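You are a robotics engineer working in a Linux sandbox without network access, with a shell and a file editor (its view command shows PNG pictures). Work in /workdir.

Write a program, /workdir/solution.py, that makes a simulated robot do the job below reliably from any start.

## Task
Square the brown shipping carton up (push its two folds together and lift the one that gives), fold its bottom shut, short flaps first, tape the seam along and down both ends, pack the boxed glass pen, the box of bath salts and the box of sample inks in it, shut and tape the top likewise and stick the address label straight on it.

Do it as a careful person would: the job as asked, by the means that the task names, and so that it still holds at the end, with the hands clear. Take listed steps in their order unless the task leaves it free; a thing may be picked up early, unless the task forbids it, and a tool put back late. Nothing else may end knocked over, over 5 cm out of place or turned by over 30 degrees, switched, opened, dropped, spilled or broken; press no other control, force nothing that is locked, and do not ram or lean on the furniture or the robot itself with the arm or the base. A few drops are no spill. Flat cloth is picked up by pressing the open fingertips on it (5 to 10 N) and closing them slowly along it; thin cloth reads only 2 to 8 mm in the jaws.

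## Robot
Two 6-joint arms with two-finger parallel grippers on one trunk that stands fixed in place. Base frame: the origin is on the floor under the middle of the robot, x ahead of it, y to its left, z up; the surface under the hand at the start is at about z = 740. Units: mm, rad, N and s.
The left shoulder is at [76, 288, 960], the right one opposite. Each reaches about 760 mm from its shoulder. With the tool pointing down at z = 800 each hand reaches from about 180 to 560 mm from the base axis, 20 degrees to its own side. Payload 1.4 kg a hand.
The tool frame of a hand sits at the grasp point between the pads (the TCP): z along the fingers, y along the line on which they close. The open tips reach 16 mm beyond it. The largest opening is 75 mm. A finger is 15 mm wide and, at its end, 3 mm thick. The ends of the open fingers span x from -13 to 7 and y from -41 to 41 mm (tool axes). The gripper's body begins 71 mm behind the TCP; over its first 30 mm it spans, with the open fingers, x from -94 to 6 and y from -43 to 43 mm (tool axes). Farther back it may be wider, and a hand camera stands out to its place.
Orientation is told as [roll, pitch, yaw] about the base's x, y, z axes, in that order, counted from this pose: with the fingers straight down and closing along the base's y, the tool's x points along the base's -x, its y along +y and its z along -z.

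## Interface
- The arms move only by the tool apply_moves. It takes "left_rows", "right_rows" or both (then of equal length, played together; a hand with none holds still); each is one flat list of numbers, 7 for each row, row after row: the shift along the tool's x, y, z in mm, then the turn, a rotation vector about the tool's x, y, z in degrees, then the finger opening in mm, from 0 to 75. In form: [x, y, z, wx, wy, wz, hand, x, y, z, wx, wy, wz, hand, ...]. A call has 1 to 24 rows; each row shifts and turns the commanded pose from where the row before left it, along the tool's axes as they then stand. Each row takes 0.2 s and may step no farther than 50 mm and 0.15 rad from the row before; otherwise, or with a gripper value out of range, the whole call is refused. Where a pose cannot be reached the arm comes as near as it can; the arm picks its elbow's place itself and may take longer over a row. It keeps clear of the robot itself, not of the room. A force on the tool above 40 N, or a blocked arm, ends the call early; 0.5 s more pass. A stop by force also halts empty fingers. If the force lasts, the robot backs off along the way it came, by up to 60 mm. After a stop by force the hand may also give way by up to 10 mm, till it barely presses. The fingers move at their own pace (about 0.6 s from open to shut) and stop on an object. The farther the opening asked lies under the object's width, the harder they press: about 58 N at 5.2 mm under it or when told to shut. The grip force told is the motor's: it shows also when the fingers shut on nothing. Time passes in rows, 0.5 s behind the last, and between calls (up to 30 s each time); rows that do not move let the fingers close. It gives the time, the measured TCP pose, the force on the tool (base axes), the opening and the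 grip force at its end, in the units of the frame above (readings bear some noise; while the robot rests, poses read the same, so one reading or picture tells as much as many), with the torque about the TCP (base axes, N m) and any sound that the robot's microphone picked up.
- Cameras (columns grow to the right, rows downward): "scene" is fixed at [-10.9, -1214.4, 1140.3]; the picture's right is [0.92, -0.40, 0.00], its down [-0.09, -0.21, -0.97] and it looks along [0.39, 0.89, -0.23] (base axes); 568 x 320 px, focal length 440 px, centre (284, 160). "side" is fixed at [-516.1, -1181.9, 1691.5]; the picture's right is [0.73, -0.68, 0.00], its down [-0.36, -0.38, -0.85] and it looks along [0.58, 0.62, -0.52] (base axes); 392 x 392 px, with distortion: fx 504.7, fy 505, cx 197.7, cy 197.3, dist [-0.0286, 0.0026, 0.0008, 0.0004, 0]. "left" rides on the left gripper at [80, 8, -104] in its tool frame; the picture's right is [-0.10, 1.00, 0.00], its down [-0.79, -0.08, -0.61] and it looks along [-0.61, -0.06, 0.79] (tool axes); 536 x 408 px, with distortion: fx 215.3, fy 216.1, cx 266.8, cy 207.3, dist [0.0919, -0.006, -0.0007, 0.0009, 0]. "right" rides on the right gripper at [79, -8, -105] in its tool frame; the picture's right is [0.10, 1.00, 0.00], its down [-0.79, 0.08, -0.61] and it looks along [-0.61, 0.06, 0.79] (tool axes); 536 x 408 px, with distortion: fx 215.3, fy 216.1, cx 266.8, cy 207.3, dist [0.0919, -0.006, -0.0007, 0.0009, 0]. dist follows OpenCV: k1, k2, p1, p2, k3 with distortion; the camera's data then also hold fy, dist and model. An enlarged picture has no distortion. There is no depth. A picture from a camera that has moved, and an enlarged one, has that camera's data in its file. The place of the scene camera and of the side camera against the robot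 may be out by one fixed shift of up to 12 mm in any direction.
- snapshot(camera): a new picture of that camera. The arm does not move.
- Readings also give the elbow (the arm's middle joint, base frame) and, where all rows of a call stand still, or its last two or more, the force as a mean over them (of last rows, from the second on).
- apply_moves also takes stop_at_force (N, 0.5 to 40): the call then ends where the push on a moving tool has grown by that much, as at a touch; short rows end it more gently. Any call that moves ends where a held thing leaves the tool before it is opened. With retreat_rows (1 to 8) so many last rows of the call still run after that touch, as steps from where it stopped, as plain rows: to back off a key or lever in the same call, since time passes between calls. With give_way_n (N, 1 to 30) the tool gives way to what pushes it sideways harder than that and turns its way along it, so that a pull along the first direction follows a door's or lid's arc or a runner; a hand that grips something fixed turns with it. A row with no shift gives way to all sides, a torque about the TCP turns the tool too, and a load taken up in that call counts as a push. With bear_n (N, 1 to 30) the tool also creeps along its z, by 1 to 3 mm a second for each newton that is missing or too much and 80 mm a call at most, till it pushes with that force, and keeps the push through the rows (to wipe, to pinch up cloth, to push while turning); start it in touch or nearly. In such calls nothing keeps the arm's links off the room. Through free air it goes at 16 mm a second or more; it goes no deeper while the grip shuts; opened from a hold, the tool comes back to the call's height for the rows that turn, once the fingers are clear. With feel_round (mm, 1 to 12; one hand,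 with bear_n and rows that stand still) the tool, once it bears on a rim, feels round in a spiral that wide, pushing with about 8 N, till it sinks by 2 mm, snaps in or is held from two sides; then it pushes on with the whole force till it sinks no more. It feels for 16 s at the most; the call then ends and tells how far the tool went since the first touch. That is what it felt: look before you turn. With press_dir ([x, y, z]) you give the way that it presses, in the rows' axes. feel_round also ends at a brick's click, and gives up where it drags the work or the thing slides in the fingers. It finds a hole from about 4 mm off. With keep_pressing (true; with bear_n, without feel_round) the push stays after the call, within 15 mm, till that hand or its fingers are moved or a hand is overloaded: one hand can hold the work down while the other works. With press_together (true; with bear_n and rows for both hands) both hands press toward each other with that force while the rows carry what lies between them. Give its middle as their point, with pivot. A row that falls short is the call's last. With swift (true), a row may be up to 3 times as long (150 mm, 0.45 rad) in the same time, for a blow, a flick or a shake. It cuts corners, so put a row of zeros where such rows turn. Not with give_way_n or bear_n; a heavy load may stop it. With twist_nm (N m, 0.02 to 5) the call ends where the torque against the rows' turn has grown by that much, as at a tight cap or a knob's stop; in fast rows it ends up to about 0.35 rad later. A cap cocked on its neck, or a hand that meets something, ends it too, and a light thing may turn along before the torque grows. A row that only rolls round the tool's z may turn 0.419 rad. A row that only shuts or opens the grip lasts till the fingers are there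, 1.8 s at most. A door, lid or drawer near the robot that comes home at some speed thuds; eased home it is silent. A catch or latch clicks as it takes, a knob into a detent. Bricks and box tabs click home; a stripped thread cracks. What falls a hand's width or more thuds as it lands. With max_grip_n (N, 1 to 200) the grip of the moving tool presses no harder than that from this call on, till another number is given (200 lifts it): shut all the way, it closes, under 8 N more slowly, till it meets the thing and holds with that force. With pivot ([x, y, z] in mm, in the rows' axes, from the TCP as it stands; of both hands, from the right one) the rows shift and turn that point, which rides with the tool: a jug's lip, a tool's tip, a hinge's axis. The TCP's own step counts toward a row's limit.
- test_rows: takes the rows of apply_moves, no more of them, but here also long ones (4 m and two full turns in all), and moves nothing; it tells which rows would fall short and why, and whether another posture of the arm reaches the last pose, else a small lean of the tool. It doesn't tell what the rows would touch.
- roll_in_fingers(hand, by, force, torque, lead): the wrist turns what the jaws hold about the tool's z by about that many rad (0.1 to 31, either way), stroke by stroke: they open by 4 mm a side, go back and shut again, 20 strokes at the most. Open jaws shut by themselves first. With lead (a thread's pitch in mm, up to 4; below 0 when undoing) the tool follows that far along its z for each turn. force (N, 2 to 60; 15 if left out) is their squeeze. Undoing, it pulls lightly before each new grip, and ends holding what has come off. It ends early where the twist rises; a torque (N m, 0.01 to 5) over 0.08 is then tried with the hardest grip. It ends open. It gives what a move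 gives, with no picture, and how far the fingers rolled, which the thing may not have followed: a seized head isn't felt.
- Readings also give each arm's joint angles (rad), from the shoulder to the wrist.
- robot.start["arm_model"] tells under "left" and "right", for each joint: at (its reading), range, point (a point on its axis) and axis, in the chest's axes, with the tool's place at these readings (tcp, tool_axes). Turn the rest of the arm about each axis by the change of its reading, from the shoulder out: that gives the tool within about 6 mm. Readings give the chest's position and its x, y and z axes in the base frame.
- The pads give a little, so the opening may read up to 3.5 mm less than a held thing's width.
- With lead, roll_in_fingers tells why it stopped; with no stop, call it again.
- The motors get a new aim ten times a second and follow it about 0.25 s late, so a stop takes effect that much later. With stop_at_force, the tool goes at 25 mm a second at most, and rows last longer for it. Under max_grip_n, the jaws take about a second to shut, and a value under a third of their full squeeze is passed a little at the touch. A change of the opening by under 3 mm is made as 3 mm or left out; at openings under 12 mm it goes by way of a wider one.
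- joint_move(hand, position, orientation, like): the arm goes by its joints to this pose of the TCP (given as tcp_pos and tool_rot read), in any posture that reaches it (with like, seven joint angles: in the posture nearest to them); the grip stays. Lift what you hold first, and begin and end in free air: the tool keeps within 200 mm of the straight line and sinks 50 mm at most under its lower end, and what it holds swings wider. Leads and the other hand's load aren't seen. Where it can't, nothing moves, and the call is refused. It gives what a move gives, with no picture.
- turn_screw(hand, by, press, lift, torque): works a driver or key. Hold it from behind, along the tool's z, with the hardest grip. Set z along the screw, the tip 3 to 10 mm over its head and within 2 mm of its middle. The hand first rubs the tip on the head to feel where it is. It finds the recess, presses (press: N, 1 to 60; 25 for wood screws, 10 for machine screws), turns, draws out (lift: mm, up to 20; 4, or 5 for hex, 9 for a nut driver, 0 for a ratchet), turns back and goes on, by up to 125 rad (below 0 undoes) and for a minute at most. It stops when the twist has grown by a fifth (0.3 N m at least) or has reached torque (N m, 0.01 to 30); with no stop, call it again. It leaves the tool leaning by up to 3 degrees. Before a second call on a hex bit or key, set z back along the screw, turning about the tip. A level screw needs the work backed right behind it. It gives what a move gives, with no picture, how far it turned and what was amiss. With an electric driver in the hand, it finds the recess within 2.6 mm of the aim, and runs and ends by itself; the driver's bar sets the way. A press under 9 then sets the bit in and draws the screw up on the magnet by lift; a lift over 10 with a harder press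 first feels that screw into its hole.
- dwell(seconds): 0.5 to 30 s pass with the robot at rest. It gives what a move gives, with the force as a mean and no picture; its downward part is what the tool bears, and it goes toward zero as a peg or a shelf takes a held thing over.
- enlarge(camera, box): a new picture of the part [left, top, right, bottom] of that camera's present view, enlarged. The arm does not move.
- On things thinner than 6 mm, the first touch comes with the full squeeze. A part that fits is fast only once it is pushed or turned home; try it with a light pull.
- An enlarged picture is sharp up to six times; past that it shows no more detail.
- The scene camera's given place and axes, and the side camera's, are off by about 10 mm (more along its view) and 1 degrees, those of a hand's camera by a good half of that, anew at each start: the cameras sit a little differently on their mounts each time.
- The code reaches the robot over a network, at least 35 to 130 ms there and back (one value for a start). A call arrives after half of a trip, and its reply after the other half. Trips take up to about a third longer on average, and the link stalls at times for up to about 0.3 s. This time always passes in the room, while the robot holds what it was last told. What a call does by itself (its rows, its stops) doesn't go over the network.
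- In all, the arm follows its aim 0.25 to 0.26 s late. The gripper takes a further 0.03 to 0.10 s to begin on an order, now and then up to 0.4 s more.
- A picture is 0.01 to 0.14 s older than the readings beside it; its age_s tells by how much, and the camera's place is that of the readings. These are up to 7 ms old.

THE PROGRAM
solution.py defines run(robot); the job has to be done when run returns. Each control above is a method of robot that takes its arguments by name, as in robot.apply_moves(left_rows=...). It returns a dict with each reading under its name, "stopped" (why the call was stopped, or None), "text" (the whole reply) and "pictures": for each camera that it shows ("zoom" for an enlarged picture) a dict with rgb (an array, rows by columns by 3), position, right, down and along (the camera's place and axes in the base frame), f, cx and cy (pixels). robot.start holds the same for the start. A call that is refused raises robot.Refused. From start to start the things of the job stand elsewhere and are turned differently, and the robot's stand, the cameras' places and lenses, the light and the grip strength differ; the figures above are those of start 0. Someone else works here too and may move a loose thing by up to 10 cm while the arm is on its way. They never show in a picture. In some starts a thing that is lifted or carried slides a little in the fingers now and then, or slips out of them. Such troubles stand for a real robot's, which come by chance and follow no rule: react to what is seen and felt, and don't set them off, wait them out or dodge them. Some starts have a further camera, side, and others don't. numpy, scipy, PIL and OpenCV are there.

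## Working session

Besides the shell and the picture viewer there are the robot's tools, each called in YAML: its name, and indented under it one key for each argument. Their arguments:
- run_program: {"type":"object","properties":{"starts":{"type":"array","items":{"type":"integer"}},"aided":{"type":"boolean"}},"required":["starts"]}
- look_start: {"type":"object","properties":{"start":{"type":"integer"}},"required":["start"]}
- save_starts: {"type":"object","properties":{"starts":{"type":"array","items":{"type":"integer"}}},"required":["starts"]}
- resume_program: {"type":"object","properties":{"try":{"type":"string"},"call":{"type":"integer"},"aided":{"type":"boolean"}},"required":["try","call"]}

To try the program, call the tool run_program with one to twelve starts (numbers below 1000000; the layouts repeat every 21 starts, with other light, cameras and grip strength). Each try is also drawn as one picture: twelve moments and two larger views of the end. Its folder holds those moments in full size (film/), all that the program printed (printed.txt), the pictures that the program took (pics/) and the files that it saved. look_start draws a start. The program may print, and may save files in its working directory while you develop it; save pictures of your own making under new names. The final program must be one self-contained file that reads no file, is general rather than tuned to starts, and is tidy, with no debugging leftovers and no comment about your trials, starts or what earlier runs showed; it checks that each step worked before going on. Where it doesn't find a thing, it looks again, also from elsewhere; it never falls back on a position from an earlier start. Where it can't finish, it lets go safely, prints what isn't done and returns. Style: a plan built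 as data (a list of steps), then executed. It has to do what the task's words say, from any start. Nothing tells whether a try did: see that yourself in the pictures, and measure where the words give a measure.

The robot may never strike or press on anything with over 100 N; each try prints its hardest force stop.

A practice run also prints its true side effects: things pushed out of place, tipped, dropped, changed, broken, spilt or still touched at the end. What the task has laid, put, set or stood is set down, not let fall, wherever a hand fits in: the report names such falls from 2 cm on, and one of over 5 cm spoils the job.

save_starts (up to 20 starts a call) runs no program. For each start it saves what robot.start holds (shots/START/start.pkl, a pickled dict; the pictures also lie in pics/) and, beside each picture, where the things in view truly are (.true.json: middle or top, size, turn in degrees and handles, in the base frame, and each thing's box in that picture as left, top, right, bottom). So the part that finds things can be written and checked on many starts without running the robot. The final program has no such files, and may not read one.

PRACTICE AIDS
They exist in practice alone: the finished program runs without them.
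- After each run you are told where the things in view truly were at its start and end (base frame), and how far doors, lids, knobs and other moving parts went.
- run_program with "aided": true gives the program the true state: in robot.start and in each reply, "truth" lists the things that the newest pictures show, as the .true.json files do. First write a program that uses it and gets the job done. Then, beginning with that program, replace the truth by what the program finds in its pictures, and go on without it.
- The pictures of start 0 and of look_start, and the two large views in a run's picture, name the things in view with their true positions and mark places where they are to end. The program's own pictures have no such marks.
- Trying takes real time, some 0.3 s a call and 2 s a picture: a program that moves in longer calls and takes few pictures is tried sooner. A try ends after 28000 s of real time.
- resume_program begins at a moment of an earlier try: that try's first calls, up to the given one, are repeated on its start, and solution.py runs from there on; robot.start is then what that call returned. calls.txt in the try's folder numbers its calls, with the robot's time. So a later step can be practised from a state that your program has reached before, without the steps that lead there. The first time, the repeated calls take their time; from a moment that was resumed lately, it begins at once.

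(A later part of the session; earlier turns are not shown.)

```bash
        """How two fingertips drag the flat carton to another site, or None."""
        stages = [carton] + [carton.copy(frame) for frame in line([carton.frame, goal.frame], 40, 8)]
        tracks = {arm: np.array([apply(bed_of(stage), spot) for stage in stages]) for arm, spot in zip(self.rig.arms, ([-40, 0, 9], [190, 0, 12.5]))}
        ways = self.has_room(stages[2:]) and self.plan_touches({arm: [(point, Z) for point in track] for arm, track in tracks.items()}, stages, lean=30)
        return Carry(ways, None, {arm: unit(track[-1] - track[0] + 1e-6) for arm, track in tracks.items()}, stages[-1]) if ways else None

    def slide(self, plan):
        rig, ways = self.rig, plan.ways
        self.expect(plan.end)
        self.go_to(ways)
        rig.straight({arm: way.poses[[1, 1]] for arm, way in ways.items()}, {arm: [0 * Z, -5 * Z] for arm in ways}, rows=3)
        rig.straight({arm: way.poses[2:-1] for arm, way in ways.items()}, {arm: 1.7 * plan.pushes[arm] - 5 * Z for arm in ways}, step=10)
        self.place_carton(plan.end)
        rig.straight({arm: way.poses[-2:] for arm, way in ways.items()}, rows=3)

    def plan_bending(self, carton, phases):
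        """How both hands' closed fingertips go through the holds of these phases on the lying carton, or None."""
        def hand(touch, pitch):
            turned = bed[:3, :3] @ rot(X, pitch) @ axes(rot(Y, -touch.tilt) @ -Z, -Y)
            return pose(apply(bed, touch.tip) - turned @ TIP, turned)
        bed, holds, pitches = bed_of(carton), [hold for phase in phases for hold in phase.holds], np.arange(-24, 49, 12)
        stages = [lying_carton(bed, hold.corner) for hold in holds]
        ways = self.has_room(stages[::2]) and self.rig.plan_both({
            arm: dict(layers=[[hand(getattr(hold, arm.name), pitch) for pitch in pitches] for hold in holds], costs=(pitches / 40) ** 2,
                      links=np.abs(pitches[:, None] - pitches) <= 12, grip=0, ignore=("carton", "table"), room=2,
                      touched=[[TABLE_TOP, *stage.boxes()] for stage in stages])
            for arm in self.rig.arms})
        return Bend(ways, bed, phases) if ways else None

    def bend(self, plan):
        """Takes the fingertips through the phases, and checks that the carton keeps up with them."""
        rig, (ways, bed, phases), done = self.rig, plan, 0
        self.expect(*(lying_carton(bed, corner) for corner in (phases[-1].holds[-1].corner + 3, 78, 48, 32, 16)))
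        self.go_to(ways)
        for phase in phases:
            part, done = slice(done, done + len(phase.holds)), done + len(phase.holds)
            thrusts = {arm: [bed[:3, :3] @ getattr(hold, arm.name).force for hold in phase.holds] for arm in ways}
            rig.straight({arm: way.poses[part] for arm, way in ways.items()}, thrusts, rows=4)
            self.place_carton(lying_carton(bed, phase.holds[-1].corner))
            self.note("bent", phase.holds[-1].corner)
            if phase.settle:
                rig.settle(rig.right, within=0.6)
            if max(gap(arm.tool, arm.target)[0] for arm in ways) > 28:
                raise Trouble("the fingertips have slipped off the carton")
            if phase.wait:
                rig.call("dwell", seconds=phase.wait)

'''+s[b:]
s=s.replace('''Fold = namedtuple("Fold", "ways angles radius creases")''','''Bend = namedtuple("Bend", "ways bed phases")
Fold = namedtuple("Fold", "ways flaps angles creasing creases")
Creasing = namedtuple("Creasing", "last place radii moments")''')
s=s.replace('line([carton.frame, goal], 70, 15)','line([carton.frame, goal.frame], 70, 15)')
s=s.replace('''        ways = rig.plan_both({
            rig.left: dict(layers=faces''','''        ways = self.has_room(stages[2:-1]) and rig.plan_both({
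            rig.left: dict(layers=faces''')
s=s.replace('''        return ways and Carry(ways, {rig.left: 75, rig.right: 0}, {arm: -face[:, :3, 1] for arm, face in faces.items()}, stages[-1])
''','''        pushes = {arm: -face[:, :3, 1] for arm, face in faces.items()}
        return Carry(ways, {rig.left: 75, rig.right: 0}, pushes, stages[-1]) if ways else None

    def tumble(self, plan, force=7.0):
        rig, (ways, grips, pushes, end) = self.rig, plan
        self.expect(end, self.carton.at(end.site))
        self.go_to(ways, grips)
        rig.straight({arm: shifted(way.poses[1], 2 * pushes[arm][1]) for arm, way in ways.items()}, rows=5)
        rig.straight({arm: way.poses[1] for arm, way in ways.items()}, {arm: force * pushes[arm][1] for arm in ways}, rows=4)
        self.note("clamped")
        rig.straight({arm: way.poses[2:-1] for arm, way in ways.items()}, {arm: force * pushes[arm][2:-1] for arm in ways}, step=12, degrees=3)
        self.note("carried")
        self.place_carton(end)
        rig.straight({arm: way.poses[-2:] for arm, way in ways.items()}, rows=4)
''')
a=s.index('    def plan_swivel'); b=s.index('    def push_flaps')
s=s[:a]+'''    def plan_push(self, carton, goal):
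        """How two fingertips push the standing carton toward another site, or None.

        They turn it by opposite corners of its short walls, or shove it crosswise by a long wall."""
        stages = [carton] + [carton.copy(frame) for frame in line([carton.frame, goal.frame], 40, 12)]
        turning, across = goal.site[2] - carton.site[2], apply(inv(seam_of(carton)), goal.frame[:3, 3])[1]
        tracks = {}
        for arm in self.rig.arms:
            if abs(turning) < 10 < abs(across):
                normal = -np.sign(across) * Y
                point = (WIDTH / 2 + BOARD) * normal - 75 * arm.side * X
            else:
                normal = -arm.side * X
                point = (LENGTH / 2 + BOARD) * normal + 55 * np.sign(turning) * np.cross(Z, normal)
            tracks[arm] = [(apply(seam, point - 42 * Z), seam[:3, :3] @ normal) for seam in map(seam_of, stages)]
        ways = self.has_room(stages[1:]) and self.plan_touches(tracks, stages, lean=70, flat_side=1, weight=2)
        return Carry(ways, None, None, stages[-1]) if ways else None

    def push(self, plan):
        rig, ways = self.rig, plan.ways
        self.expect(plan.end)
        self.go_to(ways)
        rig.straight({arm: way.poses[1:-1] for arm, way in ways.items()}, step=6, degrees=3)
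        rig.settle(*ways)
        self.note("pushed")
        self.place_carton(plan.end)
        rig.straight({arm: way.poses[-1] for arm, way in ways.items()}, step=10)

    def plan_folding(self, carton, walls):
        """How the closed fingertips fold the upper flaps of the short or the long walls, or None."""
        creasing, end = CREASINGS[walls], carton.up
        flaps = {arm: (carton.short_wall(arm.side) if walls == SHORT_WALLS else carton.long_wall(arm.side), end) for arm in self.rig.arms}
        start = min(min(carton.flaps[flap] for flap in flaps.values()), 80)
        angles = np.linspace(start, creasing.last, 2 + int((creasing.last - start) / 18))
        stages = [carton.folded(walls, end, angle) for angle in angles]
        tracks = {arm: [(apply(face, [creasing.place * arm.side, BOARD / 2, np.interp(angle, *creasing.radii)]), face[:3, 1])
                        for angle in angles for face in [carton.flap(*flap, angle)]] for arm, flap in flaps.items()}
        ways = self.plan_touches(tracks, stages, away=(14, 0), lean=80, flat_side=1, weight=4)
        return ways and Fold(ways, flaps, angles, creasing, {arm: carton.flap(*flap, 0) for arm, flap in flaps.items()})

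'''+s[b:]
a=s.index('    def fold(self')
s=s[:a]+'''    def fold(self, plan, hold=4):
        """Folds two flaps toward each other step by step, holds them for their creases to set, and lets them spring back.

        Tells whether they went all the way."""
        (start, last), walls = plan.angles[[0, -1]], [wall for wall, _ in plan.flaps.values()]
        self.expect(self.carton.folded(walls, self.carton.up, SET * last), bent=list(plan.flaps.values()))
        self.go_to(plan.ways)
        extras = {arm: np.zeros(3) for arm in plan.ways}
        self.push_flaps(plan, start, extras)
        for angle in [*np.linspace(start, last, int((last - start) / 7))[1:], *[last] * hold]:
            moment = np.interp(angle - start, *plan.creasing.moments)
            for _ in range(4):
                thrusts = {arm: extra - Y * moment / np.interp(angle, *plan.creasing.radii) for arm, extra in extras.items()}
                turns = self.push_flaps(plan, angle, thrusts)
                lags = {arm: arm.lag() for arm in extras}
                extras = {arm: np.clip(extras[arm] + 0.6 * lags[arm][1] @ turns[arm], -9, 9) for arm in extras}
                worst = max(np.linalg.norm(error) for error, _ in lags.values())
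                if worst < (4 if angle == last else 7):
                    break
            if worst > 14:
                break
            if angle == last:
                self.rig.call("dwell", seconds=2)
        self.note("folded", angle)
        for back, share in zip(np.linspace(angle, max(SET * angle - 6, start), 5)[1:], (0.6, 0.3, 0.1, 0)):
            self.push_flaps(plan, back, {arm: share * thrust for arm, thrust in thrusts.items()})
        self.place_carton(self.carton.folded(walls, self.carton.up, max(SET * angle, start)))
        self.rig.straight({arm: shifted(arm.target, 22 * unit(Z + (crease[:3, :3] @ rot(X, back))[:, 1])) for arm, crease in plan.creases.items()})
        return worst < 14
'''
s=s.replace('''

def at_folds(''','''
SET = 0.6                                                         # the share of a bend that a crease keeps
CREASINGS = {SHORT_WALLS: Creasing(148, 0, ([0, 90, 148], [62, 56, 38]), ([0, 17, 60, 90, 150], [0, 350, 370, 260, 170])),
             LONG_WALLS: Creasing(90, -20, ([0, 90], [60, 54]), ([0, 14, 25, 55, 70, 90], [0, 350, 430, 430, 340, 260]))}


def at_folds(''',1)
open('/workdir/src/handling.py','w').write(s)
P
cat > src/packing.py <<'E'
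# ----------------------------------------------------------------------------------------------------------------------
# Packing
# ----------------------------------------------------------------------------------------------------------------------

Seat = namedtuple("Seat", "across above turned lean off_centre")
SEATS = {"pen": Seat(48, 0, 0, 20, -4), "bath salts": Seat(-15, 0, 0, 0, -4), "inks": Seat(-15, 40, 90, 0, 13)}
Descent = namedtuple("Descent", "way end")


def floor_of(carton):
    """The frame on the upright carton's floor, with x along it to the robot's right."""
    return seam_of(carton) @ pose(-Z * (HEIGHT - BOARD))


def packing_grasps(thing):
    return [box_grasp(thing, flipped, off_centre=SEATS[thing.name].off_centre) for flipped in (False, True)]


class Packing:
    """The right hand lowers the goods into the carton."""

    def __init__(self, rig, carrying):
        self.rig, self.carrying = rig, carrying

    def plan(self, carton, thing, grasp):
        """How the hand takes a thing down between the open flaps to its seat, or None.

        A leaning box is set on its near edge, and settles when it is let go."""
        arm, seat, floor, best = self.rig.right, SEATS[thing.name], floor_of(carton), None
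        walls = [box for name, box in carton.panels().items() if name[-1] != BOTTOM]
        places, leans = np.mgrid[-45:46:7.5, -10:36:5].reshape(2, -1)
        heights = np.linspace(235, seat.above + 110, 5)
        for flip in (0, 180):
            end = pose([0, seat.across, seat.above + thing.size[2] / 2], rot(Z, seat.turned + flip))
            leaning = turn([0, seat.across - thing.size[1] / 2, seat.above], X, seat.lean) @ end @ grasp
            layers = [poses_of(np.column_stack([np.full(len(places), leaning[0, 3]), places, np.full(len(places), height)]),
                               spun(X, np.radians(leans - seat.lean)) @ leaning[:3, :3]) for height in heights]
            layers += [np.tile(shifted(leaning, above * (Z - Y * np.tan(np.radians(seat.lean)))), (len(places), 1, 1)) for above in (44, 0)]
            with arm.supposing(**load_of(thing, grasp)):
                way = self.rig.plan(arm, floor @ np.array(layers), touched=[walls] * len(layers), grip=thing.width + 6, room=-8,
                                    ignore=("carton", "table", "arm", *SEATS))
            if way and (best is None or way.cost < best.way.cost):
                best = Descent(way, floor @ end)
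        return best

    def lower(self, carton, thing):
        rig, arm, no_way = self.rig, self.rig.right, f"the hand finds no way into the carton with the {thing.name}"
        rig.travel(arm, first([self.plan(carton, thing, thing.grasp)], no_way).way.qs[0])
        self.carrying.regard(arm)
        way, end = first([self.plan(carton, thing, thing.grasp)], no_way)
        rig.travel(arm, way.qs[0])
        rig.settle(arm)
        rig.straight({arm: [*way.poses[1:-1], blend(way.poses[-2], way.poses[-1], 0.8)]}, step=12, degrees=3)
        self.note("lowered")
        if not rig.settle(arm):
            rig.straight({arm: way.poses[-2::-1]}, step=15, degrees=4)
            raise Trouble(f"something is in the way of the {thing.name}")
        rig.straight({arm: way.poses[-1]}, {arm: -(thing.weight + 0.5) * Z}, rows=3, at=arm.middle)
        self.carrying.let_go(arm, 10)
        thing.frame = end
        rig.straight({arm: way.poses[-2::-1]}, step=15, degrees=4)
E
cat > src/label.py <<'E'
# ----------------------------------------------------------------------------------------------------------------------
# The label
# ----------------------------------------------------------------------------------------------------------------------

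LABEL_LENGTH, PINCHED = 114.0, 14.0
LABEL_SPOT = pose([-8, -18, 0])                                   # in the frame of the seam
Pinch = namedtuple("Pinch", "swing side")
PINCHES = [Pinch(swing, side) for swing in (-15, 0, -28, 15, -40, 28) for side in (-1, 1)]
Sticking = namedtuple("Sticking", "take lay pin dab")


def pinching(label, pinch, pitch, raised=0.0):
    """The tool's pose with the label's near end between the fingertips, raised about its far end by so many degrees."""
    tip = LABEL_LENGTH / 2 * X - (LABEL_LENGTH - PINCHED) * rot(Y, raised)[:, 0]
    return label @ pose(tip, rot(Y, pitch) @ rot(Z, pinch.swing) @ axes(X, pinch.side * Y)) @ pose(-TIP)


class Labelling:
    """The left hand takes the label and lays it on the carton, the right one pins it, and the left one dabs it down."""

    def __init__(self, rig, hands):
        self.rig, self.hands = rig, hands

    def plan_taking(self, label, pinch):
        ways = [[at @ pose(-35 * Z), at, pinching(label, pinch, pitch, 25), shifted(at, 70 * Z - 20 * label[:3, 0])]
                for pitch in (0, 10, 20, 30) for at in [pinching(label, pinch, pitch)]]
        return self.rig.choose(self.rig.left, ways, np.array([0, 1, 3, 12]), grip=14, room=2, ignore=("label", "arm"))

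    def plan_dabbing(self, carton, spot):
        turns, links, leans = paired_turns([0, 180], np.arange(-56, 57, 8))
        faces = np.array([spot @ pose([x, 0, above], axes(-Y, X)) for x, above in ((50, 20), (50, 0), (-50, 0))])
        return self.rig.plan(self.rig.left, faces[:, None] @ touching(0 * Y, Y, turns), ((np.abs(leans) - 30) / 25) ** 2,
                             links, grip=56, ignore=("carton", "arm"), touched=[carton.boxes()] * 3)

    def plan(self, carton, label):
        """The ways of both hands for sticking this label on the carton, or None."""
        rig, walls, spot, best = self.rig, carton.boxes(), seam_of(carton) @ LABEL_SPOT, None
        points = apply(spot, [[44, 0, 25], [44, 0, 0], [5, 0, 0], [5, 0, 25]])
        dab = self.plan_dabbing(carton, spot)
        for pinch in PINCHES if dab else ():
            take = self.plan_taking(label, pinch)
            ways = [[shifted(pinching(spot, pinch, pitch, 50), 25 * Z)] + [pinching(spot, pinch, pitch, raised) for raised in (45, 30, 17, 6)]
                    + [pinching(spot, pinch, pitch, 6) @ pose(-40 * Z)] for pitch in (28, 34, 40)]
            lay = take and rig.choose(rig.left, ways, np.array([0, 1, 4]), grip=8, ignore=("carton", "arm"), touched=[walls] * 6, room=2)
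            with rig.left.supposing(grip=8):
                pin = lay and rig.plan(rig.right, **fingertip_layers(points, np.tile(Z, (4, 1)), 55, flat_side=1), grip=0, thrust=-5 * Z,
                                       links=np.eye(len(ANY_TURN), dtype=bool), ignore=("carton",), touched=[walls] * 4, others=lay.qs[[4] * 4])
            cost = pin and take.cost + lay.cost + pin.cost + abs(pinch.swing) / 8
            if pin and (best is None or cost < best[0]):
                best = cost, Sticking(take, lay, pin, dab)
        return best and best[1]

    def take(self, way):
        rig, left = self.rig, self.rig.left
        self.hands.go_to({left: way}, {left: 14})
        rig.straight({left: way.poses[1]}, step=8)
        rig.settle(left, within=1.2)
        rig.fingers({left: 0})
        rig.straight({left: way.poses[2:]}, step=8)
        self.note("label taken")

    def press(self, arm, at, force):
        """Comes down on a place from just above it, and presses."""
        self.rig.straight({arm: [shifted(at, 10 * Z), at, at]}, {arm: np.outer([0, 0, -force], Z)}, rows=2)

    def lift(self, arm):
        self.rig.straight({arm: [arm.target, shifted(arm.target, 10 * Z)]}, rows=2)

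    def lay(self, lay, pin):
        rig, (left, right) = self.rig, self.rig.arms
        with left.supposing(held=np.array([[0, 0, z, 42] for z in (45, 80)])):
            self.hands.go_to({left: lay})
        rig.straight({left: lay.poses[1]}, step=8)
        rig.settle(left, within=1.2)
        rig.straight({left: lay.poses[2:5]}, step=6)
        self.note("laid")
        self.hands.go_to({right: pin})
        self.press(right, pin.poses[1], 5)
        self.lift(right)
        self.press(right, pin.poses[2], 5)
        self.note("pinned")
        rig.fingers({left: 8})
        rig.straight({left: lay.poses[5]}, step=4)
        self.lift(right)
        rig.straight({right: pin.poses[3]})
        rig.park(right)

    def dab(self, way):
        """Presses the label on with the left fingertips, place by place."""
        left = self.rig.left
        for opening in (16, 56):
            self.hands.go_to({left: way}, {left: opening})
            for share in np.linspace(0, 1, 6):
                self.press(left, blend(way.poses[1], way.poses[2], share), 7)
                self.lift(left)
            self.note("dabbed")
E
cat > src/job.py <<'E'
# ----------------------------------------------------------------------------------------------------------------------
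# The job
# ----------------------------------------------------------------------------------------------------------------------

TAPING_GRASP = gun_grasp(True, -12)
GUN_GRASPS = [gun_grasp(False, lean) for lean in (0, 10, 20, 30, 40)] + [gun_grasp(True, lean) for lean in (-24, -12, 0, 12)]
IDEAL_SITES = {SIDE: (410, -200, -5), BOTTOM: (430, -170, 3), TOP: (450, -165, 3)}
TAPING_YAW = 40
SHIFTS = sorted(np.mgrid[-105:121:15, -90:76:15].reshape(2, -1).T, key=lambda shift: np.hypot(shift[0], 1.3 * shift[1]))


def shut(carton):
    return carton.folded(WALLS, carton.up, 90)


class Job:
    """For each step, a method that does it and one that tells whether it is done."""

    def __init__(self, robot):
        rig = self.rig = Rig(robot)
        self.calibration, self.sight, self.hands = Calibration(rig), Sight(rig), Handling(rig)
        self.carrying = Carrying(rig, self.sight)
        self.packing, self.taping, self.labelling = Packing(rig, self.carrying), Taping(rig, self.hands), Labelling(rig, self.hands)
        self.goods = {thing.name: thing for thing in (boxed("pen", "purple", [200, 44, 33], 1.0), boxed("bath salts", "yellow", [100, 55, 40], 2.0),
                                                      boxed("inks", "teal", [80, 52, 45], 1.5))}
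        self.gun, self.label = Gun(), Label()
        self.mounted, self.packed, self.sites, self.label_laid = set(), set(), {}, False
        rig.obstacles["unseen"] = [Box(pose(), [0, -1100, 0], [1200, 500, TABLE + 80]), Box(pose(), [-300, 420, 0], [1200, 600, 2000]),
                                   Box(pose([550, 0, TABLE], rot(Y, 22)), [0, -650, 0], [300, 20, 310])]

    # Getting to know the place

    def calibrate(self):
        rig, calibration = self.rig, self.calibration
        for arm in rig.arms[::-1]:
            if not self.mounted and arm.find_mount(picture := Picture(rig.robot.start["pictures"][arm.name])):
                calibration.add(rig.placed(arm, picture))
        for arm in rig.arms[::-1]:
            rig.park(rig.other(arm))
            for _ in range(14):
                if calibration.count(arm) >= 8:
                    break
                view = calibration.next_view(arm) if calibration.views else None
                if view is not None:
                    rig.travel(arm, view)
                picture = rig.look(arm) if view is not None else self.sight.scan(arm.name, (250, 700), (-500, 50))
                if arm in self.mounted or arm.find_mount(picture):
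                    self.mounted.add(arm)
                    calibration.add(rig.placed(arm, picture))

    def calibrated(self):
        return all(self.calibration.count(arm) >= 7 for arm in self.rig.arms)

    def survey(self):
        rig, sight = self.rig, self.sight
        pictures = [self.calibration.corrected(picture) for picture, _ in self.calibration.views]
        pictures += [sight.scan(*area) for area in AREAS[:4]]
        sight.table = table = find_table(pictures)
        board = find_board(pictures, table)
        if board is None:
            raise Trouble("the board with the instructions is not found")
        for thing in [self.label, self.gun, *self.goods.values()]:
            with self.without("unseen", for_arms=False):
                frame = sight.spot(thing, pictures)
            sight.search(thing) if frame is None else sight.place(thing, frame)
        rig.obstacles["room"] = [Box(table, [-600, TABLE_SIZE[1] + 70, -700], [900, 1700, 1300]),
                                 Box(board @ pose(r=rot(Y, 28)), [-6, -218, -20], [40, 218, 310]), Box(board, [90, -218, 0], [300, 218, 200])]
        del rig.obstacles["unseen"]
        self.hands.place_carton(lying_carton(self.calibration.carton, 2))

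    def surveyed(self):
        return self.hands.carton is not None
E

```

```text
(no output)
```

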